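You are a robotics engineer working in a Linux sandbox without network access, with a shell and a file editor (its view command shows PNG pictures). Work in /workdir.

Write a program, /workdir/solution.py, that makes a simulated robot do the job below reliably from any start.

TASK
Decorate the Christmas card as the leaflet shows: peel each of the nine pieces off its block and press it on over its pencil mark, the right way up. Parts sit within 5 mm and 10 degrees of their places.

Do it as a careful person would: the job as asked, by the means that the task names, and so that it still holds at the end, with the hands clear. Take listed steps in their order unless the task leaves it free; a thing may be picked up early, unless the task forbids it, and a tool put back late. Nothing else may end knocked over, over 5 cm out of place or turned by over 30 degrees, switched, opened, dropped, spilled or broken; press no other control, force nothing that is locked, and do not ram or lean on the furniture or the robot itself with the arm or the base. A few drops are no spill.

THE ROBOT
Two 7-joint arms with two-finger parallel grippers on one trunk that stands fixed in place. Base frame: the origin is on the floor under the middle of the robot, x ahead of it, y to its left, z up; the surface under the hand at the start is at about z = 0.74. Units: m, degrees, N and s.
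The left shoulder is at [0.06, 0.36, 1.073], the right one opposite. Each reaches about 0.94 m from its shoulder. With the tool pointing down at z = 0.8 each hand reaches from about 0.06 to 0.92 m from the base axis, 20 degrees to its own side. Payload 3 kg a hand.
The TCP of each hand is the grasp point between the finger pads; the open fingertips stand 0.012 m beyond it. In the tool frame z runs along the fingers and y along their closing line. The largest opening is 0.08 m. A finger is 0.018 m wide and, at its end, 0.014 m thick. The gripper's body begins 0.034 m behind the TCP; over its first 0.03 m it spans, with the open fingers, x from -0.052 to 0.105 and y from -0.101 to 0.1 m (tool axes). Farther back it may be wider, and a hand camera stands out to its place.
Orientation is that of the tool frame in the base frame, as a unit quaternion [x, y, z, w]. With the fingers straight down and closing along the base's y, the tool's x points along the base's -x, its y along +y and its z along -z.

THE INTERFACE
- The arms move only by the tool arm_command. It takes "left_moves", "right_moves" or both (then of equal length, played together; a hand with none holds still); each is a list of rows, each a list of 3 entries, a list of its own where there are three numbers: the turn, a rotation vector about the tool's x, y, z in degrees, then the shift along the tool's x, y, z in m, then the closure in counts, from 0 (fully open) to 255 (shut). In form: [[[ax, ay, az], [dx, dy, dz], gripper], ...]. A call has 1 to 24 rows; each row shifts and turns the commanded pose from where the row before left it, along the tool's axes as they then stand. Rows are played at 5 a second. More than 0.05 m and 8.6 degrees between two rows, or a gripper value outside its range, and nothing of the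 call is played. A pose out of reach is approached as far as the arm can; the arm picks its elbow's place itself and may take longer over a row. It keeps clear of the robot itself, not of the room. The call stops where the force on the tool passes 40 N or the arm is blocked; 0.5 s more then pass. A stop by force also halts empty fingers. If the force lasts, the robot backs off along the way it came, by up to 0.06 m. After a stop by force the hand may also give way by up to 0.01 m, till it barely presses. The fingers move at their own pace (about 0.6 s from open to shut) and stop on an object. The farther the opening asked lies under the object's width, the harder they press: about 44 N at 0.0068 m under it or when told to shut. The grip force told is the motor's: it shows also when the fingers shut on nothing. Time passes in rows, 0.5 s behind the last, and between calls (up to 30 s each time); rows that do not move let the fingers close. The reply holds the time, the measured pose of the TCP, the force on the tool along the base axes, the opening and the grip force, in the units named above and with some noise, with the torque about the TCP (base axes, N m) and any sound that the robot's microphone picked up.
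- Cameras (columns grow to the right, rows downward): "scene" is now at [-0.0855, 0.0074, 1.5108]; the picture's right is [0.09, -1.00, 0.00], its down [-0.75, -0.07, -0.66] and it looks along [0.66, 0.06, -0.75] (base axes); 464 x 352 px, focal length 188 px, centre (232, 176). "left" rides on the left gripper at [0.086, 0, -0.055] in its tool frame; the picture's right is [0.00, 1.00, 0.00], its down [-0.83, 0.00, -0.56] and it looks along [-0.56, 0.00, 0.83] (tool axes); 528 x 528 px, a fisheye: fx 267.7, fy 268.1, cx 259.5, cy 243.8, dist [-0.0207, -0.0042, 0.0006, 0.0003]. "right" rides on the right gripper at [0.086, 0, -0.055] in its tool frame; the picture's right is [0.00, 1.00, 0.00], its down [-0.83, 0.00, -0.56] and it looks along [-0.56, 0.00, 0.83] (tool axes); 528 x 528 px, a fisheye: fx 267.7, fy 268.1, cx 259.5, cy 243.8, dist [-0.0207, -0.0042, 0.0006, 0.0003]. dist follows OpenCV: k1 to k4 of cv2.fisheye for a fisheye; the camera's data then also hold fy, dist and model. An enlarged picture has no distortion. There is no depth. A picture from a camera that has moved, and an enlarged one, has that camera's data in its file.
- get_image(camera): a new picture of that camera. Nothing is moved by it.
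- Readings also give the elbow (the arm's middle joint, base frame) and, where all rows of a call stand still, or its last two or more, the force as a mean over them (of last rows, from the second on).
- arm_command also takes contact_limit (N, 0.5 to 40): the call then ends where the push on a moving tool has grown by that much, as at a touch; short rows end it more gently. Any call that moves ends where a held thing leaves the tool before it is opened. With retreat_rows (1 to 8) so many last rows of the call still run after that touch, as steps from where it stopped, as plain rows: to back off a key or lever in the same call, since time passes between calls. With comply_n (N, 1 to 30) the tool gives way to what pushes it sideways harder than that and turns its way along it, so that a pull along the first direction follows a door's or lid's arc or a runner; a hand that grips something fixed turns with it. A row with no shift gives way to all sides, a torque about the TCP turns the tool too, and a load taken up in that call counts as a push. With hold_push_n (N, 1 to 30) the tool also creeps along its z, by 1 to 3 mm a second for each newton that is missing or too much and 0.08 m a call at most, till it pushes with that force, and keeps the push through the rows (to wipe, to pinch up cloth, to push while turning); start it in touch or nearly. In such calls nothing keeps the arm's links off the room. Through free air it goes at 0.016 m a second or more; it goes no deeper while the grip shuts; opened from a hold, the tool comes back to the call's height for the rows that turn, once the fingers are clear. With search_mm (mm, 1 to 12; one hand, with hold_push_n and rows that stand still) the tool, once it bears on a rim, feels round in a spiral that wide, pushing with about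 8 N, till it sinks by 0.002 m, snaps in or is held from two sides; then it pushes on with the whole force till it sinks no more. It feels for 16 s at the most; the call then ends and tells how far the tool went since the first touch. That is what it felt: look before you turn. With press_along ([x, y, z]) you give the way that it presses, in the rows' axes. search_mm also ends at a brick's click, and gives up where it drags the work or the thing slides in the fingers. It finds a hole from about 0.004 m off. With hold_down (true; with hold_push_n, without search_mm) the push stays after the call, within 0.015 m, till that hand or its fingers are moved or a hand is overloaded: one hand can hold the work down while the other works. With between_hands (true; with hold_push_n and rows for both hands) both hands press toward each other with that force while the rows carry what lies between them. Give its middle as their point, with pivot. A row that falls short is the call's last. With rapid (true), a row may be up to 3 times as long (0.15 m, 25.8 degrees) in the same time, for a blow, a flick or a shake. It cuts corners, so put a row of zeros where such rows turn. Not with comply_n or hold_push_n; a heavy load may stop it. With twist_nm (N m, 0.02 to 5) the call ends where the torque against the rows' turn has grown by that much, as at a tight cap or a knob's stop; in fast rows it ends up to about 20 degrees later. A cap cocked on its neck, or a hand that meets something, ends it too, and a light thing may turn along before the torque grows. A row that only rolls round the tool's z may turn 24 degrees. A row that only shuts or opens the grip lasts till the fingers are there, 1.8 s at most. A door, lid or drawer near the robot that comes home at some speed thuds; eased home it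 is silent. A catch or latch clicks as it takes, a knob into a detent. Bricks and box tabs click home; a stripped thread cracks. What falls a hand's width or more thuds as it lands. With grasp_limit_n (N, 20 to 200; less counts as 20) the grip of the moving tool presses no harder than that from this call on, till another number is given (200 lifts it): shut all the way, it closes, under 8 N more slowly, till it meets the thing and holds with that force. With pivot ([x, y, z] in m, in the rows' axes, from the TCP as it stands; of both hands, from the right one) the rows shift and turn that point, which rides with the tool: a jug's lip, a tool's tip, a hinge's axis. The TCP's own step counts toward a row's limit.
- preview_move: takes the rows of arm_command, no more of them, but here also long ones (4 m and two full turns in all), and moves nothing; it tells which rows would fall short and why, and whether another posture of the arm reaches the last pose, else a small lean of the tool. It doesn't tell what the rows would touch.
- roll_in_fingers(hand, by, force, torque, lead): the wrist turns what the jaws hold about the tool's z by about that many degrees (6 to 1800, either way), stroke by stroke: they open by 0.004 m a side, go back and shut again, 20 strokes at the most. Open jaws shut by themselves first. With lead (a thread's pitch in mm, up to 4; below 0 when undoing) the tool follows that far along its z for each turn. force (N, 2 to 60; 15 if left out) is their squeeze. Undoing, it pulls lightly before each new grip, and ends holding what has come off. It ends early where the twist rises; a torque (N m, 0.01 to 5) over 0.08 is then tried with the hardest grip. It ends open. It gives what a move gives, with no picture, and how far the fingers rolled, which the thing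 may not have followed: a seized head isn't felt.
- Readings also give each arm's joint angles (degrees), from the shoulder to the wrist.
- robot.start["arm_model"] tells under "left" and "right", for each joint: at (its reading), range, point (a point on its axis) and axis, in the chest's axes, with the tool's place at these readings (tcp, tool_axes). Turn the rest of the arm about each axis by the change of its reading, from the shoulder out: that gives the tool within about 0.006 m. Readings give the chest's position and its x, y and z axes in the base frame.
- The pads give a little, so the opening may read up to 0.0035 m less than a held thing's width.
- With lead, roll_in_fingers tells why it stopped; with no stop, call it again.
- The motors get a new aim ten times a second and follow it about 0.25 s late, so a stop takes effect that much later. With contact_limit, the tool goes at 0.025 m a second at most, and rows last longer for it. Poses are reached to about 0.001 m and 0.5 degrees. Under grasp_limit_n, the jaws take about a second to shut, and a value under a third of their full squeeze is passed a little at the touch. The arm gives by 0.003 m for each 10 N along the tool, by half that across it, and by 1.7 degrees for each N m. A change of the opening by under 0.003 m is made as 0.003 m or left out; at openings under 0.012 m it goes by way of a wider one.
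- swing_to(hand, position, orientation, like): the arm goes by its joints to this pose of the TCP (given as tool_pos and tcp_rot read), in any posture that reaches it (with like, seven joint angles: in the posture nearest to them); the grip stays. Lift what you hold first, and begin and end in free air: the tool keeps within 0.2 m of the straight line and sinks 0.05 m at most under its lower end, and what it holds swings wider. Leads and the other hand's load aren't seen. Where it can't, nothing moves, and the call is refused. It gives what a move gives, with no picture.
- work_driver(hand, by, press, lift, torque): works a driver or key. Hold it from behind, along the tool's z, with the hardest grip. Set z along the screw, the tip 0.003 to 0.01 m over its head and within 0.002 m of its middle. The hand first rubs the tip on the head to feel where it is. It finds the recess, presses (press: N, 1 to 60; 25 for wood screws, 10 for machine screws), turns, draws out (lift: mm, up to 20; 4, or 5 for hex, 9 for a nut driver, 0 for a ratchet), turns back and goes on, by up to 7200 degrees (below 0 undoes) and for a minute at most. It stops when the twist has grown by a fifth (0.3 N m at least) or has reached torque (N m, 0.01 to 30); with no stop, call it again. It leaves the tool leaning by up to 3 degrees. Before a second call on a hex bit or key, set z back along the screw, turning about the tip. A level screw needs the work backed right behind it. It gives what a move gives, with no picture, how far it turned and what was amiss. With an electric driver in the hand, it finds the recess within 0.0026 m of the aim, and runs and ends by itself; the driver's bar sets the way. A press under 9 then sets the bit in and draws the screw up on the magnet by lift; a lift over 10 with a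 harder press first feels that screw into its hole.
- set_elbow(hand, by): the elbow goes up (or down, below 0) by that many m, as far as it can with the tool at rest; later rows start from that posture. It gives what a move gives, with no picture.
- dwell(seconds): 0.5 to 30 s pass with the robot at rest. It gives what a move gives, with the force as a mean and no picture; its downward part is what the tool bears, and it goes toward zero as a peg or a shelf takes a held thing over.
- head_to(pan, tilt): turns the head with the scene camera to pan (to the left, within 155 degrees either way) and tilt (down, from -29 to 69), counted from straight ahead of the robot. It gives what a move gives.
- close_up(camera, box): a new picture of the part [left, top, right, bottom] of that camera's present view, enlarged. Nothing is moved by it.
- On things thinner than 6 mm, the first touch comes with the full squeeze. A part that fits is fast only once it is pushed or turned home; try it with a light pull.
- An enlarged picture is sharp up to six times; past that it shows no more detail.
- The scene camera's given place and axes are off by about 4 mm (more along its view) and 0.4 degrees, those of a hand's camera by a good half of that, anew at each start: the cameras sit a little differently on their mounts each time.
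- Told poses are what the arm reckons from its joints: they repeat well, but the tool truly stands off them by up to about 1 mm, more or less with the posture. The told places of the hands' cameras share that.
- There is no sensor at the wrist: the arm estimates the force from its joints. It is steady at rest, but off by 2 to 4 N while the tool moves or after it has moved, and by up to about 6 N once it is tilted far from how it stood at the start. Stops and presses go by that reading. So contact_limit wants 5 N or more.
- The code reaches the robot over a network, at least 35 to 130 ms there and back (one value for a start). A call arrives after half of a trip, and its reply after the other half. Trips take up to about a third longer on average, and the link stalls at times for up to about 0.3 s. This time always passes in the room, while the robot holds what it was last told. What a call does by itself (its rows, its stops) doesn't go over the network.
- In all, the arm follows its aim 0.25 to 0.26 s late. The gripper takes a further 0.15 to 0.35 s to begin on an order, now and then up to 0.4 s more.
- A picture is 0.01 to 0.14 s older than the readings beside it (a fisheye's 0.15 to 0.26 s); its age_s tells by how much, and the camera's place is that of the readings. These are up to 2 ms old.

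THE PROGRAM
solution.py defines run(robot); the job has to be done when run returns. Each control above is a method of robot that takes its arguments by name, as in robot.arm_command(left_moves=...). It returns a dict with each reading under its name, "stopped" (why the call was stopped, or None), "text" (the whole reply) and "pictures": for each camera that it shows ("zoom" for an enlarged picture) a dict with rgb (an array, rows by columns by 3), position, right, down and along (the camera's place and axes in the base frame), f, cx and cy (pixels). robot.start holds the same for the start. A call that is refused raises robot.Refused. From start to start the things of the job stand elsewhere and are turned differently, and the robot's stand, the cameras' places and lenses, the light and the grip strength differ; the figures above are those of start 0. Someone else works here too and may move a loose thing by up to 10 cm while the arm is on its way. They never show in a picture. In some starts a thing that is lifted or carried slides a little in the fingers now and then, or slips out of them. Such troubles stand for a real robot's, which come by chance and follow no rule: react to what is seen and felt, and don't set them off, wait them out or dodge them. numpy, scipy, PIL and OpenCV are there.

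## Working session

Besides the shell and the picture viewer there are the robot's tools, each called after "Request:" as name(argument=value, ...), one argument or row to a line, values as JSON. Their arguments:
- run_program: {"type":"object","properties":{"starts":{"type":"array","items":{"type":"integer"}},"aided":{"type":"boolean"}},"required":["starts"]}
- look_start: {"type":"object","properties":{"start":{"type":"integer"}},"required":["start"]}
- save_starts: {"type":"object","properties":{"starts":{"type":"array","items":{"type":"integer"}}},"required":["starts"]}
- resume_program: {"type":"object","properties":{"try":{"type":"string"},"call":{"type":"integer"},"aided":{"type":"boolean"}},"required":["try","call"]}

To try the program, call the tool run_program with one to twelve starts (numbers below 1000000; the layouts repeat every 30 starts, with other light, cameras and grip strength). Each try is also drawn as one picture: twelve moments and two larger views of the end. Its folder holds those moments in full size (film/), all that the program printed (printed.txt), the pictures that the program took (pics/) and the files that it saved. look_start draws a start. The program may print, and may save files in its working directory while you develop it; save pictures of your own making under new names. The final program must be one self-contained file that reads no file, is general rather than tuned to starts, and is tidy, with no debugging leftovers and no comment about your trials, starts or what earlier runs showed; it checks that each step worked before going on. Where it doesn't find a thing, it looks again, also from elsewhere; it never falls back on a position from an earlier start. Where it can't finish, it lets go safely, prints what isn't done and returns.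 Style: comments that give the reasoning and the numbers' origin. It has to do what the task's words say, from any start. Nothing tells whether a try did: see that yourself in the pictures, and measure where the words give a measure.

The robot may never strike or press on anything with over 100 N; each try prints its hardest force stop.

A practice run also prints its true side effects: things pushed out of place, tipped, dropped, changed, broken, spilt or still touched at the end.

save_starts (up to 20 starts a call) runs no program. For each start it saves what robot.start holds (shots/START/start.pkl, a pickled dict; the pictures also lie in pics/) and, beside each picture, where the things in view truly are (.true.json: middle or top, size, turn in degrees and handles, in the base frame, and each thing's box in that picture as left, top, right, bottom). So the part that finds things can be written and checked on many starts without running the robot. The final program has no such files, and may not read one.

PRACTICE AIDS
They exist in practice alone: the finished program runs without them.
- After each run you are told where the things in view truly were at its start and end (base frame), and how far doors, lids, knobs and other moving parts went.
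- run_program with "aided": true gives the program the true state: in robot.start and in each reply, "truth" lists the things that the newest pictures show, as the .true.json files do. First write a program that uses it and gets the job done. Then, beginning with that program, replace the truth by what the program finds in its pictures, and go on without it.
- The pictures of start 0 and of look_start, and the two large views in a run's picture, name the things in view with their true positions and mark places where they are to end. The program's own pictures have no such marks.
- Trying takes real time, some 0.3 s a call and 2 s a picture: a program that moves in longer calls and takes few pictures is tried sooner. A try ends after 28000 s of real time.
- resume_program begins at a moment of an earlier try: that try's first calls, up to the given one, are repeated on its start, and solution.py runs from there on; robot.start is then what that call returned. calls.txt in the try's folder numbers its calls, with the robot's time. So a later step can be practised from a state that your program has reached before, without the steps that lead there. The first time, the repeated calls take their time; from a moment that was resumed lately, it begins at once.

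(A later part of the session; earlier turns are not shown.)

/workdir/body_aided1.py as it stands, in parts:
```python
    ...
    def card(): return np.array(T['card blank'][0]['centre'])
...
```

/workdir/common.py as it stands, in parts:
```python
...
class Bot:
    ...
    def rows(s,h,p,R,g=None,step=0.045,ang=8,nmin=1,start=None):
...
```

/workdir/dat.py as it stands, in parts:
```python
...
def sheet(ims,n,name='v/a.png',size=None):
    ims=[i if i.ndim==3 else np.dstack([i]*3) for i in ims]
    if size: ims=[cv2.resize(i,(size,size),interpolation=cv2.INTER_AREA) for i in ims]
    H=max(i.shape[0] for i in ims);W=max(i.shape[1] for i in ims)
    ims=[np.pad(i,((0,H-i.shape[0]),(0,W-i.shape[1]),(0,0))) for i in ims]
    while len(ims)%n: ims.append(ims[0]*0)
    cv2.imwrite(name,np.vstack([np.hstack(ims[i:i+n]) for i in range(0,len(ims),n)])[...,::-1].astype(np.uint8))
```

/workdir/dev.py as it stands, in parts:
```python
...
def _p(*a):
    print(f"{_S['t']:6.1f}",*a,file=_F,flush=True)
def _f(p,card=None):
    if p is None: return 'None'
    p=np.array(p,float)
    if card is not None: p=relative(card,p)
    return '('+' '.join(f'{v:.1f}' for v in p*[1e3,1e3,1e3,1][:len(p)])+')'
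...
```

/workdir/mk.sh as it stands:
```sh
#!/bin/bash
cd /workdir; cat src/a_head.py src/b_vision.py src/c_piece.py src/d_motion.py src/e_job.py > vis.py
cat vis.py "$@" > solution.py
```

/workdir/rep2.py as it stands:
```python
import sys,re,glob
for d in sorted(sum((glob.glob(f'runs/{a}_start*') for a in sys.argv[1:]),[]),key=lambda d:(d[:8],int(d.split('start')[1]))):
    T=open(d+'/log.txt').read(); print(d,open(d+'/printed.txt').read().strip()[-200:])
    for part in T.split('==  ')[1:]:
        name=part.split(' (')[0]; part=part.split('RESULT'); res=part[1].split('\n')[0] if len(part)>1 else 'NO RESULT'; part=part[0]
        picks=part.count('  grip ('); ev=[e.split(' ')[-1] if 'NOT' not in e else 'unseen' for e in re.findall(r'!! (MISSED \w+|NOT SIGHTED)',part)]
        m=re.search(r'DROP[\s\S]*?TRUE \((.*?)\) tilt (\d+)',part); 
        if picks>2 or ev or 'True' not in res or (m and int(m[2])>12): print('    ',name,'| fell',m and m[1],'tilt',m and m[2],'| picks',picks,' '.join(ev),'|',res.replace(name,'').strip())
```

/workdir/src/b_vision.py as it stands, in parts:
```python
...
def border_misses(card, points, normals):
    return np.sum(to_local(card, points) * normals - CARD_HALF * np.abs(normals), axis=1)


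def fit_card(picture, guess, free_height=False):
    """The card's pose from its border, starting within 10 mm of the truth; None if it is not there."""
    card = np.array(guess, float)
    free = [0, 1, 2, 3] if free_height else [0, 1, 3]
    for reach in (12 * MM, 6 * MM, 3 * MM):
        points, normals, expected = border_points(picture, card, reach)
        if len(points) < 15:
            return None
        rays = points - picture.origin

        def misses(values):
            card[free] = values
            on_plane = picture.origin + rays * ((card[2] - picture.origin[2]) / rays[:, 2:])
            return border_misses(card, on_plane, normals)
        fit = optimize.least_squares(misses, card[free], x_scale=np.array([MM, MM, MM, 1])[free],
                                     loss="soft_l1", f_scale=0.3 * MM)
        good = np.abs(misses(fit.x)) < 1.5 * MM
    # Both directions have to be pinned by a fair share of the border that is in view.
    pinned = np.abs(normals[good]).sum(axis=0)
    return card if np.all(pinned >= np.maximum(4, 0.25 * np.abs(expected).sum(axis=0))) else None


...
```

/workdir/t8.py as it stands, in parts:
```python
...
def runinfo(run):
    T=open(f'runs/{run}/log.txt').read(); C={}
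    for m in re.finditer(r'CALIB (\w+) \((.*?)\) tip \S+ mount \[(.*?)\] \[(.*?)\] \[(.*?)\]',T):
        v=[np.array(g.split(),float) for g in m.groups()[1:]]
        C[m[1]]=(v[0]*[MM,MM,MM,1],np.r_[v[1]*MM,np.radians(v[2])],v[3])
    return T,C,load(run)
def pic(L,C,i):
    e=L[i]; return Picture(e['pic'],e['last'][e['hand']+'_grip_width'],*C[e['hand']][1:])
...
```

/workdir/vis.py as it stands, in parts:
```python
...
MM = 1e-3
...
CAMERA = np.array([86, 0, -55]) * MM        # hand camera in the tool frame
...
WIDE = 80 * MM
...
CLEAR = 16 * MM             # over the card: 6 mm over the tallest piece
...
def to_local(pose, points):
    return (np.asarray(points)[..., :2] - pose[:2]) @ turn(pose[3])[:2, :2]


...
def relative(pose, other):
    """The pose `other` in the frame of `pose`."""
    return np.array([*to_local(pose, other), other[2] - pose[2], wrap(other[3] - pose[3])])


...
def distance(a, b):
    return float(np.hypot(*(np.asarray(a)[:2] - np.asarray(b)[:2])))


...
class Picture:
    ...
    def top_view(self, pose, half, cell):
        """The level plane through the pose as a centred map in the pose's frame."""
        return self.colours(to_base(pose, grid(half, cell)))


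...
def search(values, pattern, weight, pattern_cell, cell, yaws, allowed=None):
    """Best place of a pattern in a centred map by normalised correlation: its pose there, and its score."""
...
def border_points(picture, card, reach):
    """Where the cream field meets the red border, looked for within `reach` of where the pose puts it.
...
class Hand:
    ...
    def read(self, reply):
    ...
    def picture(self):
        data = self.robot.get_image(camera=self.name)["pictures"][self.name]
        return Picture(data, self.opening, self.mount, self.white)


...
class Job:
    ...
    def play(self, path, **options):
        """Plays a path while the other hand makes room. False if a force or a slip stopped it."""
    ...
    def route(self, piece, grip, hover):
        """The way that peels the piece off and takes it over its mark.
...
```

```bash
cd /workdir; awk '/==  holly/ {c=1} c {print} c && /RESULT/ {exit}' runs/037_start50/log.txt | sed -e "s/{'grasp_limit_n': \(.*\)}/G\1/; s/ elb .*//" | cut -c1-170; cat > t14.py <<'EOF'
import re,glob,collections,numpy as np,sys
R=collections.defaultdict(list)
for d in sorted(sum((glob.glob(f'runs/{a}_start*') for a in sys.argv[1:]),[])):
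    T=open(d+'/log.txt').read()
    for part in T.split('==  ')[1:]:
        name=part.split(' (')[0]; L=part.split('\n')
        if part.count('  grip (')!=1 and 'inspect' not in part: continue
        i=[k for k,l in enumerate(L) if 'true_grip' in l][0]
        err=np.array(re.search(r'err \((.*?)\)',L[i+1])[1].split(),float)
        hov=np.array(re.search(r'err \((.*?)\)',[l for l in L[:i] if 'play' in l][-1])[1].split(),float)
        res=np.array(re.search(r'RESULT.*\((.*?)\)',part)[1].split(),float)
        mark=np.array(re.search(r'\) \((.*?)\)',L[0])[1].split(),float)
        first=np.array(re.search(r'-> \((.*?)\)',[l for l in L[i:] if ' find ' in l][0])[1].split(),float)-mark
        R[name].append(np.r_[err[:2],first[:2],res[:2]])
np.set_printoptions(precision=1,suppress=True)
for k,v in R.items():
    v=np.array(v); print(k,len(v),'err sd',v[:,:2].std(0),'first',v[:,2:4].mean(0),v[:,2:4].std(0),'first-err sd',(v[:,2:4]-v[:,:2]).std(0),'press shift sd',(v[:,4:]-v[:,2:4]).std(0))
EOF
python t14.py 037
```

```text
  86.2 ==  holly garland (-95.2 -184.8 -2.0 0.6) (-67.8 -0.1 0.0 0.0)
  89.3    play r 12 (-96.0 -124.5 62.8 90.2) err (-0.6 0.3 -0.2 -0.0) F [-0.4, -1.7, -1.9] w 80.0 0.0 G200 
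  89.3   find holly garland #21 10 15 -> (-94.1 -185.2 -2.2 0.5) 0.99 0.09s TRUE (-93.3 -185.4 -2.4 0.2) tilt 0
  89.3  grip (0.0 0.0 0.5 90.0) at (-94.1 -185.3 -1.5 90.5) open 37.5 width 23.5 price 0.0 slope [0. 0.]
  90.8    play r 3 (-94.5 -186.4 16.0 90.5) err (-0.4 -1.2 -0.0 0.0) F [-0.2, -1.2, -2.1] w 37.7 0.1 G200 
  92.1    play r 4 (-93.3 -184.5 -0.9 90.6) err (0.8 0.7 0.6 0.1) F [-1.0, 0.2, -1.1] w 37.7 0.1 {'contact_limit': 8} 
  93.4    play r 1 (-93.5 -184.5 -0.8 90.6) err (-0.2 0.0 0.1 0.0) F [-0.6, 0.6, -0.7] w 22.9 19.2 G20 
  96.3    play r 12 (-67.5 -0.5 16.0 89.9) err (0.3 -0.4 -0.6 -0.1) F [-0.7, -0.7, -0.3] w 22.9 18.8  
  96.3   follow #22 True (605.7 61.2 761.4 0.6)
  96.3   find holly garland #22 12 15 -> (-64.8 -2.0 15.0 -0.6) 0.94 0.07s TRUE (-63.8 -1.6 14.6 -1.6) tilt 0
  96.3  true_grip (0.5 1.8 0.0 -0.3)
  99.0    play r 7 (-67.4 2.3 -0.2 89.6) err (-0.2 0.6 -0.8 -0.1) F [-0.3, -1.3, 1.0] w 26.9 0.1  
 100.9    play r 4 (-67.2 59.3 63.7 89.6) err (0.0 -0.6 0.7 0.2) F [-1.1, -2.1, -2.8] w 80.0 0.0 G200 
 100.9   follow #23 True (609.0 61.6 761.4 0.6)
 100.9   find holly garland #23 10 15 -> (-70.7 1.5 0.4 -0.3) 0.97 0.07s TRUE (-70.0 1.1 -0.4 -0.6) tilt 0
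 102.2    play r 3 (-70.8 1.9 15.8 89.6) err (-0.1 0.3 -0.2 -0.0) F [-0.5, 0.1, -0.5] w 0.0 18.8 G200 
 103.9    play r 6 (-70.6 1.6 3.2 89.6) err (0.1 0.1 4.8 0.0) F [-4.1, -4.6, 9.4] w 0.0 18.8  
 105.3    play r 4 (-70.2 61.7 58.5 89.6) err (-0.1 0.2 -4.5 0.2) F [-1.3, -0.2, -1.6] w 79.4 0.1 G200 
 105.3   follow #24 True (608.8 62.4 761.4 0.7)
 105.3   find holly garland #24 10 15 -> (-70.7 1.4 0.3 -0.2) 0.97 0.08s TRUE (-69.8 0.4 -0.4 -0.7) tilt 0
 105.3 RESULT holly garland True (-3.0 1.6 0.0 -0.2)
fir twig 12 err sd [0.4 0.3] first [0.3 0.9] [0.9 0.3] first-err sd [0.9 0.4] press shift sd [0.2 0.1]
holly garland 12 err sd [0.3 0.5] first [-0.4 -0.1] [1.  0.9] first-err sd [0.9 0.7] press shift sd [0.1 0.1]
large pine cone 12 err sd [0.4 0.3] first [ 0.1 -0.4] [0.5 0.9] first-err sd [0.5 0.8] press shift sd [0.2 0.2]
small pine cone 11 err sd [0.4 0.3] first [-0.  -1.3] [0.6 0.4] first-err sd [0.7 0.3] press shift sd [0.1 0.1]
greeting strip 12 err sd [0.3 0.4] first [0.1 0.1] [0.7 0.6] first-err sd [0.8 0.4] press shift sd [0.2 0.2]
ribbon bow 12 err sd [0.4 0.3] first [ 0.5 -0.3] [0.5 0.5] first-err sd [0.7 0.5] press shift sd [0.2 0.1]
red jewel 24 err sd [0.5 0.4] first [-0.4 -0.6] [1.2 0.6] first-err sd [1.2 0.6] press shift sd [0.2 0.2]
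gold jewel 11 err sd [0.4 0.2] first [-0.2 -0.1] [0.9 0.5] first-err sd [0.9 0.5] press shift sd [0.1 0.1]
```

```bash
cd /workdir; cat > t15.py <<'EOF'
from t8 import *
import glob,collections
R=collections.defaultdict(list); worst=[]
for d in sorted(sum((glob.glob(f'runs/{a}_start*') for a in sys.argv[1:]),[])):
    run=d[5:]; T,C,L=runinfo(run); rows=[]
    for k,part in enumerate(T.split('==  ')[1:]):
        for n,m in enumerate(re.finditer(r'follow #(\d+) True \((.*?)\)',part)):
            i=int(m[1]); c=np.array(m[2].split(),float); t=[t for t in L[i]['truth'] if t['name']=='card blank']
            if not t: continue
            hover=L[i]['last'][L[i]['hand']+'_grip_width']<0.07
            rows.append((k,hover,L[i]['hand'],i,c[:2]-np.array(t[0]['centre'][:2])*1e3,c[3]))
    for h in('left','right'):
        base=np.median([[*r[4],r[5]] for r in rows if r[2]==h and not r[1]],0)
        for r in rows:
            if r[2]==h: e=np.r_[r[4],r[5]]-base; R[r[0],r[1]].append(e); worst.append((np.hypot(*e[:2]),run,r[3],r[0],e))
for k in sorted(R): v=np.array(R[k]); print(k,len(v),v.mean(0),v.std(0))
for w in sorted(worst,key=lambda w:-w[0])[:8]: print(w[1:])
ims=[]
for w in sorted(worst,key=lambda w:-w[0])[:4]:
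    T,C,L=runinfo(w[1]); i=w[2]; p=pic(L,C,i); card=np.array(re.search(rf'follow #{i} True \((.*?)\)',T)[1].split(),float)*[MM,MM,MM,1]
    rgb,seen=p.top_view(card,(0.11,0.09),0.4*MM); a=(np.clip(rgb,0,255)*np.where(seen,1,0.6)[...,None]).astype(np.uint8).copy()
    for q in to_local(card,border_points(p,card,3*MM)[0]): cv2.circle(a,(int(q[1]/0.4e-3+a.shape[1]//2),int(q[0]/0.4e-3+a.shape[0]//2)),2,(0,255,0),-1)
    ims.append(a[::-1,::-1])
sheet(ims,4)
EOF
python t15.py 037
```

```text
(0, False) 24 [ 0.2  0.2 -0. ] [0.4 0.4 0.1]
(0, True) 12 [0.  0.3 0. ] [0.2 0.4 0.2]
(1, False) 24 [0.3 0.4 0. ] [0.4 0.5 0.1]
(1, True) 12 [-0.4  0.   0. ] [0.8 0.7 0.2]
(2, False) 24 [-0. -0.  0.] [0.5 0.5 0.1]
(2, True) 12 [0.  0.3 0.1] [0.7 0.6 0.2]
(3, False) 24 [-0.1  0.   0. ] [0.5 0.3 0.1]
(3, True) 12 [-0.3  0.2  0. ] [0.6 0.3 0.1]
(4, False) 24 [-0.1  0.2 -0. ] [0.6 0.7 0.1]
(4, True) 12 [-0.5  0.3 -0.1] [0.7 0.6 0.1]
(5, False) 24 [-0.1 -0.  -0. ] [0.4 0.5 0.1]
(5, True) 12 [-0.7  0.2  0. ] [0.4 0.8 0.1]
(6, False) 24 [-0.1 -0.3  0. ] [0.5 0.4 0.1]
(6, True) 12 [-1.1 -0.7 -0.1] [1.1 0.3 0.2]
(7, False) 24 [-0.  -0.3  0. ] [0.3 0.4 0.1]
(7, True) 12 [-0.7 -0.4  0.1] [0.7 0.3 0.1]
(8, False) 36 [ 0. -0.  0.] [0.3 0.3 0.1]
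(8, True) 12 [-0.4 -0.2 -0.1] [0.4 0.4 0.1]
('037_start45', 42, 6, array([-3.2, -1. ,  0.2]))
('037_start46', 42, 6, array([-2.2, -1. , -0.1]))
('037_start48', 42, 6, array([-2.3, -0.5,  0.3]))
('037_start50', 22, 1, array([-2.3, -0.4,  0. ]))
('037_start46', 34, 4, array([-2.3,  0.1, -0.3]))
('037_start40', 38, 5, array([0.1, 2.1, 0.1]))
('037_start49', 36, 4, array([-0.1,  2.1, -0.2]))
('037_start41', 44, 6, array([-2. , -0.4, -0.4]))
```

View /workdir/v/a.png

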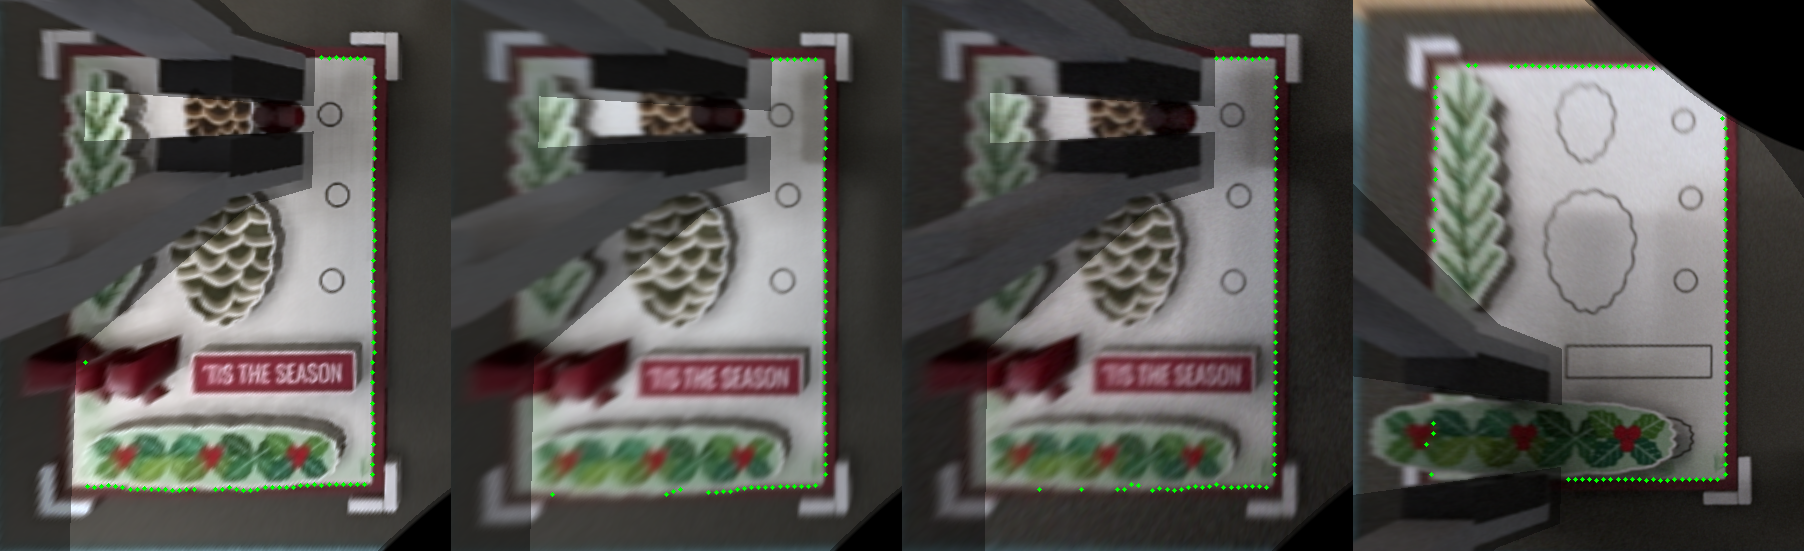

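```bash
cd /workdir; python - <<'EOF'
s=open('src/b_vision.py').read()
s=s.replace('''        rays = points - picture.origin

        def misses(values):
            card[free] = values
            on_plane = picture.origin + rays * ((card[2] - picture.origin[2]) / rays[:, 2:])
            return border_misses(card, on_plane, normals)
''','''        rays = points - picture.origin
        # Far stretches count for little: they are seen at a slant, and a piece's edge may stand before them.
        lengths = np.linalg.norm(rays, axis=1)
        trust = (lengths.min() / lengths) ** POWER

        def misses(values):
            card[free] = values
            on_plane = picture.origin + rays * ((card[2] - picture.origin[2]) / rays[:, 2:])
            return trust * border_misses(card, on_plane, normals)
''')
open('src/b_vision.py','w').write(s)
EOF
./mk.sh; cat > t16.py <<'EOF'
from t8 import *
import glob,collections,vis
D=[(d[5:],)+runinfo(d[5:]) for d in sorted(sum((glob.glob(f'runs/{a}_start*') for a in sys.argv[1:]),[]))]
for P in (0,2,3,4,6):
  vis.POWER=P; E={True:[],False:[]}; fails=0; M=[]
  for run,T,C,L in D:
    rows=[]
    for k,part in enumerate(T.split('==  ')[1:]):
        for n,m in enumerate(re.finditer(r'follow #(\d+) True \((.*?)\)',part)):
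            i=int(m[1]); c=np.array(m[2].split(),float)*[MM,MM,MM,1]; t=[t for t in L[i]['truth'] if t['name']=='card blank']
            if not t: continue
            c=fit_card(pic(L,C,i),c+[0.001,-0.001,0,0.3])
            if c is None: fails+=1; continue
            hover=L[i]['last'][L[i]['hand']+'_grip_width']<0.07
            rows.append((k,hover,L[i]['hand'],i,(c[:2]-np.array(t[0]['centre'][:2]))*1e3,c[3]))
    for h in('left','right'):
        base=np.median([[*r[4],r[5]] for r in rows if r[2]==h],0)
        for r in rows:
            if r[2]==h: E[r[1]].append(np.r_[r[4],r[5]]-base)
  np.set_printoptions(precision=2)
  print(P,fails,*[(np.mean(v,0),np.std(v,0),np.abs(v).max(0)) for v in E.values()])
EOF
python t16.py 037 | sed 's/array//g'
```

```text
0 0 (([-0.36,  0.01, -0.  ]), ([0.71, 0.56, 0.17]), ([3.09, 1.85, 0.64])) (([ 0.09,  0.04, -0.  ]), ([0.48, 0.49, 0.09]), ([1.82, 2.16, 0.36]))
2 0 (([-0.19,  0.03, -0.01]), ([0.63, 0.57, 0.19]), ([2.26, 1.87, 0.7 ])) (([0.06, 0.04, 0.  ]), ([0.48, 0.5 , 0.08]), ([1.71, 2.18, 0.32]))
3 0 (([-0.16,  0.03, -0.02]), ([0.63, 0.56, 0.2 ]), ([2.33, 1.89, 0.7 ])) (([0.04, 0.04, 0.  ]), ([0.49, 0.5 , 0.08]), ([1.7 , 2.18, 0.32]))
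4 0 (([-0.15,  0.02, -0.02]), ([0.65, 0.56, 0.21]), ([2.33, 1.91, 0.71])) (([0.04, 0.04, 0.  ]), ([0.49, 0.51, 0.08]), ([1.73, 2.16, 0.35]))
6 0 (([-0.14,  0.01, -0.03]), ([0.66, 0.56, 0.22]), ([2.35, 1.91, 0.7 ])) (([0.04, 0.04, 0.01]), ([0.49, 0.51, 0.07]), ([1.75, 2.18, 0.34]))
```

```bash
cd /workdir; cat > t17.py <<'EOF'
from t8 import *
import glob,collections,vis
D=[(d[5:],)+runinfo(d[5:]) for d in sorted(sum((glob.glob(f'runs/{a}_start*') for a in sys.argv[1:]),[]))]
vis.POWER=3; out=[]
np.set_printoptions(precision=2)
for run,T,C,L in D:
    rows=[]
    for k,part in enumerate(T.split('==  ')[1:]):
        for n,m in enumerate(re.finditer(r'follow #(\d+) True \((.*?)\)',part)):
            i=int(m[1]); c=np.array(m[2].split(),float)*[MM,MM,MM,1]; t=[t for t in L[i]['truth'] if t['name']=='card blank']
            if not t: continue
            p=pic(L,C,i); c=fit_card(p,c); cz=fit_card(p,c,True); h=L[i]['hand']; la=L[i]['last']
            R=Rotation.from_quat(la[h+'_tcp_rot']).as_matrix()
            mv=np.array(L[i]['pic']['position'])-(np.array(la[h+'_tool_pos'])+R@CAMERA)
            rows.append((k,la[h+'_grip_width']<0.07,h,i,(c[:2]-np.array(t[0]['centre'][:2]))*1e3,c[3],mv*1e3,L[i]['pic'].get('age_s'),(cz[2]-c[2])*1e3 if cz is not None else 99))
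    for h in('left','right'):
        base=np.median([[*r[4],r[5]] for r in rows if r[2]==h],0); mb=np.median([r[6] for r in rows if r[2]==h],0)
        for r in rows:
            if r[2]==h: out.append((run,r[3],r[0],r[1],np.r_[r[4],r[5]]-base,r[6]-mb,r[7],round(r[8],1)))
for o in sorted(out,key=lambda o:-np.hypot(*o[4][:2]))[:14]: print(*o)
print(np.std([o[5] for o in out],0), np.corrcoef([o[4][0] for o in out],[o[5][0] for o in out])[0,1], np.corrcoef([o[4][1] for o in out],[o[5][1] for o in out])[0,1])
EOF
python t17.py 037
```

```text
037_start46 34 4 True [-2.34  0.62 -0.05] [ 0.29 -0.4   0.03] 0.215 0.1
037_start49 36 4 False [-0.55  2.17 -0.15] [ 0.47 -0.2   0.08] 0.224 0.7
037_start49 34 4 True [-0.98  1.92  0.11] [ 0.26 -0.29 -0.19] 0.226 0.2
037_start42 42 6 True [ 2.11 -0.19 -0.18] [0.65 0.51 0.55] 0.23 1.2
037_start41 38 4 False [-1.1   1.49  0.09] [ 0.3  -0.23 -0.03] 0.21 0.7
037_start50 23 1 False [1.28 1.33 0.08] [-0.21  0.09  0.1 ] 0.205 -1.0
037_start50 53 8 True [-1.45  1.05 -0.23] [-0.06  0.2   0.18] 0.198 0.6
037_start40 38 5 True [ 0.01  1.75 -0.08] [ 0.21  0.51 -0.05] 0.227 -0.3
037_start49 20 0 False [ 1.68 -0.26  0.06] [-0.01  0.52  0.06] 0.22 -0.1
037_start50 47 6 False [1.68 0.16 0.03] [ 0.4  -0.03  0.22] 0.211 1.7
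037_start40 27 2 False [-1.45 -0.68 -0.06] [-0.14 -0.3  -0.25] 0.244 -0.6
037_start49 23 1 False [0.64 1.46 0.14] [-0.14  0.18 -0.24] 0.212 -0.3
037_start46 32 3 False [1.5  0.51 0.09] [0.21 0.33 0.31] 0.21 0.5
037_start50 24 1 False [1.07 1.16 0.15] [-0.29 -0.13 -0.18] 0.218 -0.9
[0.22 0.21 0.21] -0.04336312612761751 0.06821032665448923
```

```bash
cd /workdir; sed -i 's/\*\* POWER/** 3/' src/b_vision.py; cat > exp_drop.py <<'EOF'

# ---------------- experiment: let each piece fall once on its way
_carry=Job.carry; _dropped=[]
def _drop(self,piece,grip):
    global CARRY_STEP
    if piece in _dropped: return _carry(self,piece,grip)
    _dropped.append(piece)
    rng=np.random.default_rng(int(abs(self.card[0]*1e7+self.card[1]*1e8))+len(_dropped))
    hand=piece.hand; start=hand.pose
    CARRY_STEP=rng.uniform(24,35)*MM; path=self.route(piece,grip,[0,0,CLEAR,0]); CARRY_STEP=35*MM
    far=[i for i,r in enumerate(path.rows) if np.hypot(*r[1][:2])>8*MM]
    k=int(rng.choice(far))-1; c=int(round(255*(1-(hand.opening+12*MM)/WIDE)))
    path.rows=path.rows[:k+3]
    for r in path.rows[k:]: r[2]=c
    path.rows+=[[[0,0,0],[0,0,0],c]]*2; path.closure=c
    self.play(path)
    share=max(0,1-45*MM/max(distance(hand.pose,start),MM))
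    piece.place=piece.place+np.append(share*(relative(self.card,hand.pose)-relative(self.card,start))[:2],[0,0])
    _p('!! DROP',piece.kind.name,_f(piece.place)); raise Missed
Job.carry=_drop
EOF
./mk.sh dev.py exp_drop.py
```

```text
(no output)
```

Request:
run_program(
  starts=[27,28,29,30,31,32,33,34,35,36],
  aided=true,
)

```text
start 27: the program ran to its end; ended at 380 s after 249 calls; force stops 0; side effects: none; picture: runs/038_start27/film.png
truly, at the start (base frame, m): fir twig middle [0.64, 0.175, 0.761], turned -90.0 degrees; holly garland middle [0.515, -0.225, 0.761], turned -90.0 degrees; large pine cone middle [0.67, 0.105, 0.761], turned -110.0 degrees; small pine cone middle [0.58, 0.105, 0.761], turned -65.0 degrees; greeting strip middle [0.58, -0.225, 0.761], turned -84.0 degrees; wired ribbon bow middle [0.51, 0.14, 0.764], turned -100.0 degrees; red jewel middle [0.655, -0.225, 0.762], turned -90.0 degrees; red jewel middle [0.655, -0.27, 0.762], turned -90.0 degrees; card blank middle [0.61, -0.04, 0.76], turned -90.0 degrees; teal project board middle [0.6, -0.04, 0.751], turned -90.0 degrees
truly, at the end (base frame, m): fir twig middle [0.64, 0.001, 0.763], turned -87.0 degrees; holly garland middle [0.543, -0.041, 0.763], turned -90.0 degrees; large pine cone middle [0.618, -0.042, 0.763], turned -89.0 degrees; small pine cone middle [0.672, -0.043, 0.763], turned -90.0 degrees; greeting strip middle [0.575, -0.064, 0.763], turned -91.0 degrees; wired ribbon bow middle [0.57, -0.004, 0.766], turned -89.0 degrees; red jewel middle [0.608, -0.085, 0.764], turned -89.0 degrees; gold jewel middle [0.641, -0.085, 0.764], turned -89.0 degrees; red jewel middle [0.674, -0.082, 0.764], turned -89.0 degrees; card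 blank middle [0.611, -0.04, 0.76], turned -90.0 degrees; teal project board middle [0.601, -0.04, 0.751], turned -90.0 degrees; leaflet middle [0.896, -0.025, 0.873], turned -96.0 degrees; folded red t-shirt middle [0.595, 0.656, 0.771], turned -89.0 degrees; folded red t-shirt middle [0.605, 0.66, 0.75], turned -91.0 degrees
All nine pieces are on their marks.

start 28: the program ran to its end; ended at 383 s after 262 calls; force stops 0; side effects: none; picture: runs/038_start28/film.png
truly, at the start (base frame, m): fir twig middle [0.49, 0.225, 0.761], turned -90.0 degrees; holly garland middle [0.365, -0.175, 0.761], turned -90.0 degrees; large pine cone middle [0.52, 0.155, 0.761], turned -110.0 degrees; small pine cone middle [0.43, 0.155, 0.761], turned -65.0 degrees; greeting strip middle [0.43, -0.175, 0.761], turned -84.0 degrees; wired ribbon bow middle [0.36, 0.19, 0.764], turned -100.0 degrees; red jewel middle [0.505, -0.175, 0.762], turned -90.0 degrees; gold jewel middle [0.505, -0.13, 0.762], turned -90.0 degrees; red jewel middle [0.505, -0.22, 0.762], turned -90.0 degrees; leaflet middle [0.713, -0.013, 0.873], turned -93.0 degrees; card blank middle [0.46, 0.01, 0.76], turned -90.0 degrees; teal project board middle [0.45, 0.01, 0.751], turned -90.0 degrees
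truly, at the end (base frame, m): fir twig middle [0.491, 0.052, 0.763], turned -88.0 degrees; holly garland middle [0.393, 0.011, 0.763], turned -90.0 degrees; large pine cone middle [0.469, 0.008, 0.763], turned -89.0 degrees; small pine cone middle [0.521, 0.007, 0.763], turned -91.0 degrees; greeting strip middle [0.424, -0.015, 0.763], turned -90.0 degrees; wired ribbon bow middle [0.422, 0.046, 0.766], turned -92.0 degrees; red jewel middle [0.456, -0.032, 0.764], turned -87.0 degrees; gold jewel middle [0.492, -0.035, 0.764], turned -95.0 degrees; red jewel middle [0.523, -0.032, 0.764], turned -89.0 degrees; card blank middle [0.461, 0.011, 0.76], turned -90.0 degrees; teal project board middle [0.45, 0.01, 0.751], turned -90.0 degrees; leaflet middle [0.713, -0.013, 0.873], turned -93.0 degrees; folded red t-shirt middle [0.445, 0.705, 0.771], turned -89.0 degrees; folded red t-shirt middle [0.455, 0.71, 0.75], turned -91.0 degrees
All nine pieces are on their marks.

start 29: the program ran to its end; ended at 357 s after 235 calls; force stops 0; side effects: none; picture: runs/038_start29/film.png
truly, at the start (base frame, m): fir twig middle [0.54, 0.275, 0.761], turned -90.0 degrees; holly garland middle [0.415, -0.125, 0.761], turned -90.0 degrees; large pine cone middle [0.57, 0.205, 0.761], turned -110.0 degrees; small pine cone middle [0.48, 0.205, 0.761], turned -65.0 degrees; greeting strip middle [0.48, -0.125, 0.761], turned -84.0 degrees; wired ribbon bow middle [0.41, 0.24, 0.764], turned -100.0 degrees; red jewel middle [0.555, -0.125, 0.762], turned -90.0 degrees; gold jewel middle [0.555, -0.08, 0.762], turned -90.0 degrees; red jewel middle [0.555, -0.17, 0.762], turned -90.0 degrees; leaflet middle [0.79, 0.107, 0.873], turned -94.0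 degrees; card blank middle [0.51, 0.06, 0.76], turned -90.0 degrees; teal project board middle [0.5, 0.06, 0.751], turned -90.0 degrees
truly, at the end (base frame, m): fir twig middle [0.541, 0.102, 0.763], turned -88.0 degrees; holly garland middle [0.443, 0.062, 0.763], turned -90.0 degrees; large pine cone middle [0.519, 0.059, 0.763], turned -89.0 degrees; small pine cone middle [0.572, 0.059, 0.763], turned -91.0 degrees; greeting strip middle [0.474, 0.037, 0.763], turned -90.0 degrees; wired ribbon bow middle [0.471, 0.096, 0.766], turned -96.0 degrees; red jewel middle [0.509, 0.016, 0.764], turned -89.0 degrees; gold jewel middle [0.543, 0.016, 0.764], turned -91.0 degrees; red jewel middle [0.574, 0.017, 0.764], turned -75.0 degrees; card blank middle [0.511, 0.061, 0.76], turned -90.0 degrees; teal project board middle [0.501, 0.06, 0.751], turned -90.0 degrees; leaflet middle [0.79, 0.107, 0.873], turned -94.0 degrees; folded red t-shirt middle [0.495, 0.756, 0.771], turned -89.0 degrees; folded red t-shirt middle [0.505, 0.76, 0.75], turned -91.0 degrees
All nine pieces are on their marks.

start 30: the program ran to its end; ended at 397 s after 265 calls; force stops 0; side effects: none; picture: runs/038_start30/film.png
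truly, at the start (base frame, m): fir twig middle [0.64, 0.225, 0.761], turned -90.0 degrees; holly garland middle [0.515, -0.175, 0.761], turned -90.0 degrees; large pine cone middle [0.67, 0.155, 0.761], turned -110.0 degrees; small pine cone middle [0.58, 0.155, 0.761], turned -65.0 degrees; greeting strip middle [0.58, -0.175, 0.761], turned -84.0 degrees; wired ribbon bow middle [0.51, 0.19, 0.764], turned -100.0 degrees; red jewel middle [0.655, -0.175, 0.762], turned -90.0 degrees; gold jewel middle [0.655, -0.13, 0.762], turned -90.0 degrees; red jewel middle [0.655, -0.22, 0.762], turned -90.0 degrees; card blank middle [0.61, 0.01, 0.76], turned -90.0 degrees; teal project board middle [0.6, 0.01, 0.751], turned -90.0 degrees; leaflet middle [0.904, 0.024, 0.873], turned -78.0 degrees
truly, at the end (base frame, m): fir twig middle [0.642, 0.051, 0.763], turned -87.0 degrees; holly garland middle [0.545, 0.01, 0.763], turned -90.0 degrees; large pine cone middle [0.62, 0.004, 0.763], turned -90.0 degrees; small pine cone middle [0.672, 0.006, 0.763], turned -90.0 degrees; greeting strip middle [0.574, -0.014, 0.763], turned -90.0 degrees; wired ribbon bow middle [0.573, 0.045, 0.766], turned -90.0 degrees; red jewel middle [0.609, -0.034, 0.764], turned 15.0 degrees; gold jewel middle [0.643, -0.036, 0.764], turned -99.0 degrees; red jewel middle [0.676, -0.033, 0.764], turned -90.0 degrees; card blank middle [0.611, 0.009, 0.76], turned -90.0 degrees; teal project board middle [0.601, 0.01, 0.751], turned -90.0 degrees; leaflet middle [0.904, 0.024, 0.873], turned -78.0 degrees; folded red t-shirt middle [0.595, 0.705, 0.771], turned -89.0 degrees; folded red t-shirt middle [0.605, 0.709, 0.75], turned -91.0 degrees
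All nine pieces are on their marks.

start 31: the program ran to its end; ended at 412 s after 279 calls; force stops 0; side effects: none; picture: runs/038_start31/film.png
truly, at the start (base frame, m): fir twig middle [0.64, 0.275, 0.761], turned -90.0 degrees; holly garland middle [0.515, -0.125, 0.761], turned -90.0 degrees; large pine cone middle [0.67, 0.205, 0.761], turned -110.0 degrees; small pine cone middle [0.58, 0.205, 0.761], turned -65.0 degrees; greeting strip middle [0.58, -0.125, 0.761], turned -84.0 degrees; wired ribbon bow middle [0.51, 0.24, 0.764], turned -100.0 degrees; red jewel middle [0.655, -0.125, 0.762], turned -90.0 degrees; gold jewel middle [0.655, -0.08, 0.762], turned -90.0 degrees; red jewel middle [0.655, -0.17, 0.762], turned -90.0 degrees; card blank middle [0.61, 0.06, 0.76], turned -90.0 degrees; teal project board middle [0.6, 0.06, 0.751], turned -90.0 degrees; leaflet middle [0.904, 0.116, 0.873], turned -93.0 degrees
truly, at the end (base frame, m): fir twig middle [0.642, 0.102, 0.763], turned -87.0 degrees; holly garland middle [0.541, 0.06, 0.763], turned -90.0 degrees; large pine cone middle [0.617, 0.057, 0.763], turned -89.0 degrees; small pine cone middle [0.671, 0.057, 0.763], turned -90.0 degrees; greeting strip middle [0.572, 0.036, 0.763], turned -90.0 degrees; wired ribbon bow middle [0.524, 0.236, 0.764], turned -100.0 degrees; red jewel middle [0.6, 0.057, 0.767], turned 79.0 degrees; gold jewel middle [0.64, 0.014, 0.764], turned -89.0 degrees; red jewel middle [0.673, 0.018, 0.764], turned -75.0 degrees; card blank middle [0.61, 0.061, 0.76], turned -90.0 degrees; teal project board middle [0.6, 0.06, 0.751], turned -90.0 degrees; leaflet middle [0.904, 0.116, 0.873], turned -93.0 degrees; folded red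 t-shirt middle [0.595, 0.755, 0.771], turned -89.0 degrees; folded red t-shirt middle [0.605, 0.759, 0.75], turned -91.0 degrees
Not done: ribbon bow, red jewel

start 32: the program ran to its end; ended at 365 s after 240 calls; force stops 0; side effects: none; picture: runs/038_start32/film.png
truly, at the start (base frame, m): fir twig middle [0.49, 0.225, 0.761], turned -90.0 degrees; holly garland middle [0.365, -0.175, 0.761], turned -90.0 degrees; large pine cone middle [0.52, 0.155, 0.761], turned -110.0 degrees; small pine cone middle [0.43, 0.155, 0.761], turned -65.0 degrees; greeting strip middle [0.43, -0.175, 0.761], turned -84.0 degrees; wired ribbon bow middle [0.36, 0.19, 0.764], turned -100.0 degrees; red jewel middle [0.505, -0.175, 0.762], turned -90.0 degrees; gold jewel middle [0.505, -0.13, 0.762], turned -90.0 degrees; red jewel middle [0.505, -0.22, 0.762], turned -90.0 degrees; leaflet middle [0.751, 0.037, 0.873], turned -87.0 degrees; card blank middle [0.46, 0.01, 0.76], turned -90.0 degrees; teal project board middle [0.45, 0.01, 0.751], turned -90.0 degrees
truly, at the end (base frame, m): fir twig middle [0.49, 0.051, 0.763], turned -88.0 degrees; holly garland middle [0.393, 0.01, 0.763], turned -90.0 degrees; large pine cone middle [0.469, 0.005, 0.763], turned -90.0 degrees; small pine cone middle [0.521, 0.007, 0.763], turned -91.0 degrees; greeting strip middle [0.422, -0.014, 0.763], turned -91.0 degrees; wired ribbon bow middle [0.424, 0.045, 0.766], turned -85.0 degrees; red jewel middle [0.455, -0.034, 0.764], turned -59.0 degrees; gold jewel middle [0.49, -0.036, 0.764], turned -89.0 degrees; red jewel middle [0.524, -0.032, 0.764], turned -75.0 degrees; card blank middle [0.46, 0.01, 0.76], turned -90.0 degrees; teal project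 board middle [0.45, 0.01, 0.751], turned -90.0 degrees; leaflet middle [0.751, 0.037, 0.873], turned -87.0 degrees; folded red t-shirt middle [0.445, 0.705, 0.771], turned -89.0 degrees; folded red t-shirt middle [0.455, 0.71, 0.75], turned -91.0 degrees
All nine pieces are on their marks.

start 33: the program ran to its end; ended at 363 s after 237 calls; force stops 0; side effects: none; picture: runs/038_start33/film.png
truly, at the start (base frame, m): fir twig middle [0.54, 0.225, 0.761], turned -90.0 degrees; holly garland middle [0.415, -0.175, 0.761], turned -90.0 degrees; large pine cone middle [0.57, 0.155, 0.761], turned -110.0 degrees; small pine cone middle [0.48, 0.155, 0.761], turned -65.0 degrees; greeting strip middle [0.48, -0.175, 0.761], turned -84.0 degrees; wired ribbon bow middle [0.41, 0.19, 0.764], turned -100.0 degrees; red jewel middle [0.555, -0.175, 0.762], turned -90.0 degrees; gold jewel middle [0.555, -0.13, 0.762], turned -90.0 degrees; red jewel middle [0.555, -0.22, 0.762], turned -90.0 degrees; card blank middle [0.51, 0.01, 0.76], turned -90.0 degrees; teal project board middle [0.5, 0.01, 0.751], turned -90.0 degrees; leaflet middle [0.802, 0.017, 0.873], turned -93.0 degrees
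truly, at the end (base frame, m): fir twig middle [0.541, 0.051, 0.763], turned -88.0 degrees; holly garland middle [0.442, 0.009, 0.763], turned -90.0 degrees; large pine cone middle [0.517, 0.008, 0.763], turned -90.0 degrees; small pine cone middle [0.569, 0.007, 0.763], turned -91.0 degrees; greeting strip middle [0.471, -0.016, 0.763], turned -91.0 degrees; wired ribbon bow middle [0.472, 0.045, 0.766], turned -87.0 degrees; red jewel middle [0.505, -0.034, 0.764], turned -90.0 degrees; gold jewel middle [0.539, -0.036, 0.764], turned -60.0 degrees; red jewel middle [0.57, -0.033, 0.764], turned -85.0 degrees; card blank middle [0.51, 0.01, 0.76], turned -90.0 degrees; teal project board middle [0.499, 0.01, 0.751], turned -90.0 degrees; leaflet middle [0.802, 0.017, 0.873], turned -93.0 degrees; folded red t-shirt middle [0.495, 0.705, 0.771], turned -89.0 degrees; folded red t-shirt middle [0.505, 0.709, 0.75], turned -91.0 degrees
All nine pieces are on their marks.

start 34: the program ran to its end; ended at 380 s after 257 calls; force stops 1, the hardest at 40 N; side effects: none; picture: runs/038_start34/film.png
truly, at the start (base frame, m): fir twig middle [0.59, 0.175, 0.761], turned -90.0 degrees; holly garland middle [0.465, -0.225, 0.761], turned -90.0 degrees; large pine cone middle [0.62, 0.105, 0.761], turned -110.0 degrees; small pine cone middle [0.53, 0.105, 0.761], turned -65.0 degrees; greeting strip middle [0.53, -0.225, 0.761], turned -84.0 degrees; wired ribbon bow middle [0.46, 0.14, 0.764], turned -100.0 degrees; red jewel middle [0.605, -0.225, 0.762], turned -90.0 degrees; gold jewel middle [0.605, -0.18, 0.762], turned -90.0 degrees; red jewel middle [0.605, -0.27, 0.762], turned -90.0 degrees; card blank middle [0.56, -0.04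, 0.76], turned -90.0 degrees; teal project board middle [0.55, -0.04, 0.751], turned -90.0 degrees; leaflet middle [0.846, -0.025, 0.873], turned -97.0 degrees
truly, at the end (base frame, m): fir twig middle [0.589, 0.002, 0.763], turned -88.0 degrees; holly garland middle [0.491, -0.039, 0.763], turned -90.0 degrees; large pine cone middle [0.569, -0.044, 0.763], turned -90.0 degrees; small pine cone middle [0.621, -0.044, 0.763], turned -91.0 degrees; greeting strip middle [0.522, -0.063, 0.763], turned -91.0 degrees; wired ribbon bow middle [0.52, -0.003, 0.766], turned -91.0 degrees; red jewel middle [0.554, -0.082, 0.764], turned -61.0 degrees; gold jewel middle [0.588, -0.084, 0.764], turned -73.0 degrees; red jewel middle [0.621, -0.082, 0.764], turned -89.0 degrees; card blank middle [0.56, -0.039, 0.76], turned -90.0 degrees; teal project board middle [0.55, -0.039, 0.751], turned -90.0 degrees; leaflet middle [0.846, -0.025, 0.873], turned -97.0 degrees; folded red t-shirt middle [0.545, 0.656, 0.771], turned -89.0 degrees; folded red t-shirt middle [0.555, 0.66, 0.75], turned -91.0 degrees
All nine pieces are on their marks.

start 35: the program ran to its end; ended at 364 s after 245 calls; force stops 0; side effects: none; picture: runs/038_start35/film.png
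truly, at the start (base frame, m): fir twig middle [0.49, 0.275, 0.761], turned -90.0 degrees; holly garland middle [0.365, -0.125, 0.761], turned -90.0 degrees; large pine cone middle [0.52, 0.205, 0.761], turned -110.0 degrees; small pine cone middle [0.43, 0.205, 0.761], turned -65.0 degrees; greeting strip middle [0.43, -0.125, 0.761], turned -84.0 degrees; wired ribbon bow middle [0.36, 0.24, 0.764], turned -100.0 degrees; red jewel middle [0.505, -0.125, 0.762], turned -90.0 degrees; gold jewel middle [0.505, -0.08, 0.762], turned -90.0 degrees; red jewel middle [0.505, -0.17, 0.762], turned -90.0 degrees; leaflet middle [0.757, 0.051, 0.873], turned -86.0 degrees; card blank middle [0.46, 0.06, 0.76], turned -90.0 degrees; teal project board middle [0.45, 0.06, 0.751], turned -90.0 degrees
truly, at the end (base frame, m): fir twig middle [0.492, 0.1, 0.763], turned -88.0 degrees; holly garland middle [0.393, 0.058, 0.763], turned -90.0 degrees; large pine cone middle [0.468, 0.057, 0.763], turned -90.0 degrees; small pine cone middle [0.522, 0.055, 0.763], turned -91.0 degrees; greeting strip middle [0.424, 0.033, 0.763], turned -90.0 degrees; wired ribbon bow middle [0.423, 0.094, 0.766], turned -92.0 degrees; red jewel middle [0.458, 0.016, 0.764], turned -91.0 degrees; gold jewel middle [0.491, 0.013, 0.764], turned -89.0 degrees; red jewel middle [0.523, 0.018, 0.764], turned -59.0 degrees; card blank middle [0.461, 0.059, 0.76], turned -90.0 degrees; teal project board middle [0.451, 0.059, 0.751], turned -90.0 degrees; leaflet middle [0.757, 0.051, 0.873], turned -86.0 degrees; folded red t-shirt middle [0.445, 0.755, 0.771], turned -89.0 degrees; folded red t-shirt middle [0.455, 0.76, 0.75], turned -91.0 degrees
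All nine pieces are on their marks.

start 36: the program ran to its end; ended at 392 s after 242 calls; force stops 0; side effects: none; picture: runs/038_start36/film.png
truly, at the start (base frame, m): fir twig middle [0.64, 0.125, 0.761], turned -90.0 degrees; holly garland middle [0.515, -0.275, 0.761], turned -90.0 degrees; large pine cone middle [0.67, 0.055, 0.761], turned -110.0 degrees; small pine cone middle [0.58, 0.055, 0.761], turned -65.0 degrees; greeting strip middle [0.58, -0.275, 0.761], turned -84.0 degrees; wired ribbon bow middle [0.51, 0.09, 0.764], turned -100.0 degrees; red jewel middle [0.655, -0.275, 0.762], turned -90.0 degrees; gold jewel middle [0.655, -0.23, 0.762], turned -90.0 degrees; red jewel middle [0.655, -0.32, 0.762], turned -90.0 degrees; card blank middle [0.61, -0.09, 0.76], turned -90.0 degrees; teal project board middle [0.6, -0.09, 0.751], turned -90.0 degrees; leaflet middle [0.894, 0.0, 0.873], turned -100.0 degrees
truly, at the end (base frame, m): fir twig middle [0.643, -0.049, 0.763], turned -88.0 degrees; holly garland middle [0.542, -0.09, 0.763], turned -90.0 degrees; large pine cone middle [0.617, -0.091, 0.763], turned -90.0 degrees; small pine cone middle [0.672, -0.093, 0.763], turned -91.0 degrees; greeting strip middle [0.573, -0.112, 0.763], turned -90.0 degrees; wired ribbon bow middle [0.523, 0.086, 0.764], turned -100.0 degrees; red jewel middle [0.607, -0.134, 0.764], turned 45.0 degrees; gold jewel middle [0.639, -0.135, 0.764], turned -89.0 degrees; red jewel middle [0.672, -0.132, 0.764], turned -86.0 degrees; card blank middle [0.61, -0.089, 0.76], turned -90.0 degrees; teal project board middle [0.6, -0.09, 0.751], turned -90.0 degrees; leaflet middle [0.894, 0.0, 0.873], turned -100.0 degrees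; folded red t-shirt middle [0.595, 0.606, 0.771], turned -89.0 degrees; folded red t-shirt middle [0.605, 0.61, 0.75], turned -91.0 degrees
Not done: ribbon bow
```

```bash
cd /workdir; python rep2.py 038
```

```text
runs/038_start27 All nine pieces are on their marks.
     small pine cone | fell 43.1 26.7 -1.8 5.1 tilt 13 | picks 2  | True (0.4 -1.3 0.0 0.1)
     greeting strip | fell -32.5 -103.3 -12.8 2.0 tilt 13 | picks 2  | True (0.8 -0.7 0.0 -1.0)
     ribbon bow | fell -92.5 166.5 -12.8 -9.8 tilt 31 | picks 2  | True (-2.6 -0.1 0.0 0.1)
runs/038_start28 All nine pieces are on their marks.
     large pine cone | fell 53.9 125.2 -16.9 -17.3 tilt 22 | picks 3 pick | True (0.3 1.8 0.0 1.3)
     ribbon bow | fell -65.6 100.0 -14.9 -4.1 tilt 26 | picks 3  | True (-0.1 -1.0 0.0 -2.6)
runs/038_start29 All nine pieces are on their marks.
     small pine cone | fell -22.3 131.9 -15.1 22.9 tilt 30 | picks 2  | True (0.3 0.3 0.0 -1.6)
runs/038_start30 All nine pieces are on their marks.
     gold jewel | fell 37.6 -99.0 -9.5 -0.0 tilt 0 | picks 3 pick unseen unseen | True (1.1 -1.2 0.0 0.0)
     red jewel | fell 27.8 -136.0 -9.5 1.0 tilt 0 | picks 3  | True (1.4 -0.8 0.0 0.0)
runs/038_start31 Not done: ribbon bow, red jewel
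     small pine cone | fell 19.0 63.3 -3.0 10.8 tilt 14 | picks 2  | True (0.6 -1.4 0.0 -0.3)
     ribbon bow | fell -84.1 175.5 -11.0 -10.3 tilt 90 | picks 1 unseen unseen unseen | False None
     red jewel | fell 8.6 -110.8 -11.0 136.6 tilt 180 | picks 4 unseen unseen pick pick unseen unseen unseen unseen unseen | False None
runs/038_start32 All nine pieces are on their marks.
runs/038_start33 All nine pieces are on their marks.
     ribbon bow | fell -68.8 105.8 -15.5 -5.1 tilt 18 | picks 2  | True (1.0 -1.3 0.0 2.6)
runs/038_start34 All nine pieces are on their marks.
     small pine cone | fell -5.2 105.4 -14.4 19.0 tilt 23 | picks 2  | True (0.5 -2.4 0.0 -0.8)
     gold jewel | fell 38.0 -102.9 -12.4 -0.5 tilt 0 | picks 3 pick unseen unseen | True (-0.9 -0.1 0.0 0.0)
runs/038_start35 All nine pieces are on their marks.
     small pine cone | fell 26.4 58.9 -3.8 10.5 tilt 19 | picks 2  | True (0.9 -1.7 0.0 -0.4)
     ribbon bow | fell -86.6 160.2 -11.8 -10.1 tilt 25 | picks 3  | True (1.0 -0.8 0.0 -2.2)
runs/038_start36 Not done: ribbon bow
     ribbon bow | fell -87.2 176.6 -7.9 -10.2 tilt 90 | picks 1 unseen unseen unseen | False None
```

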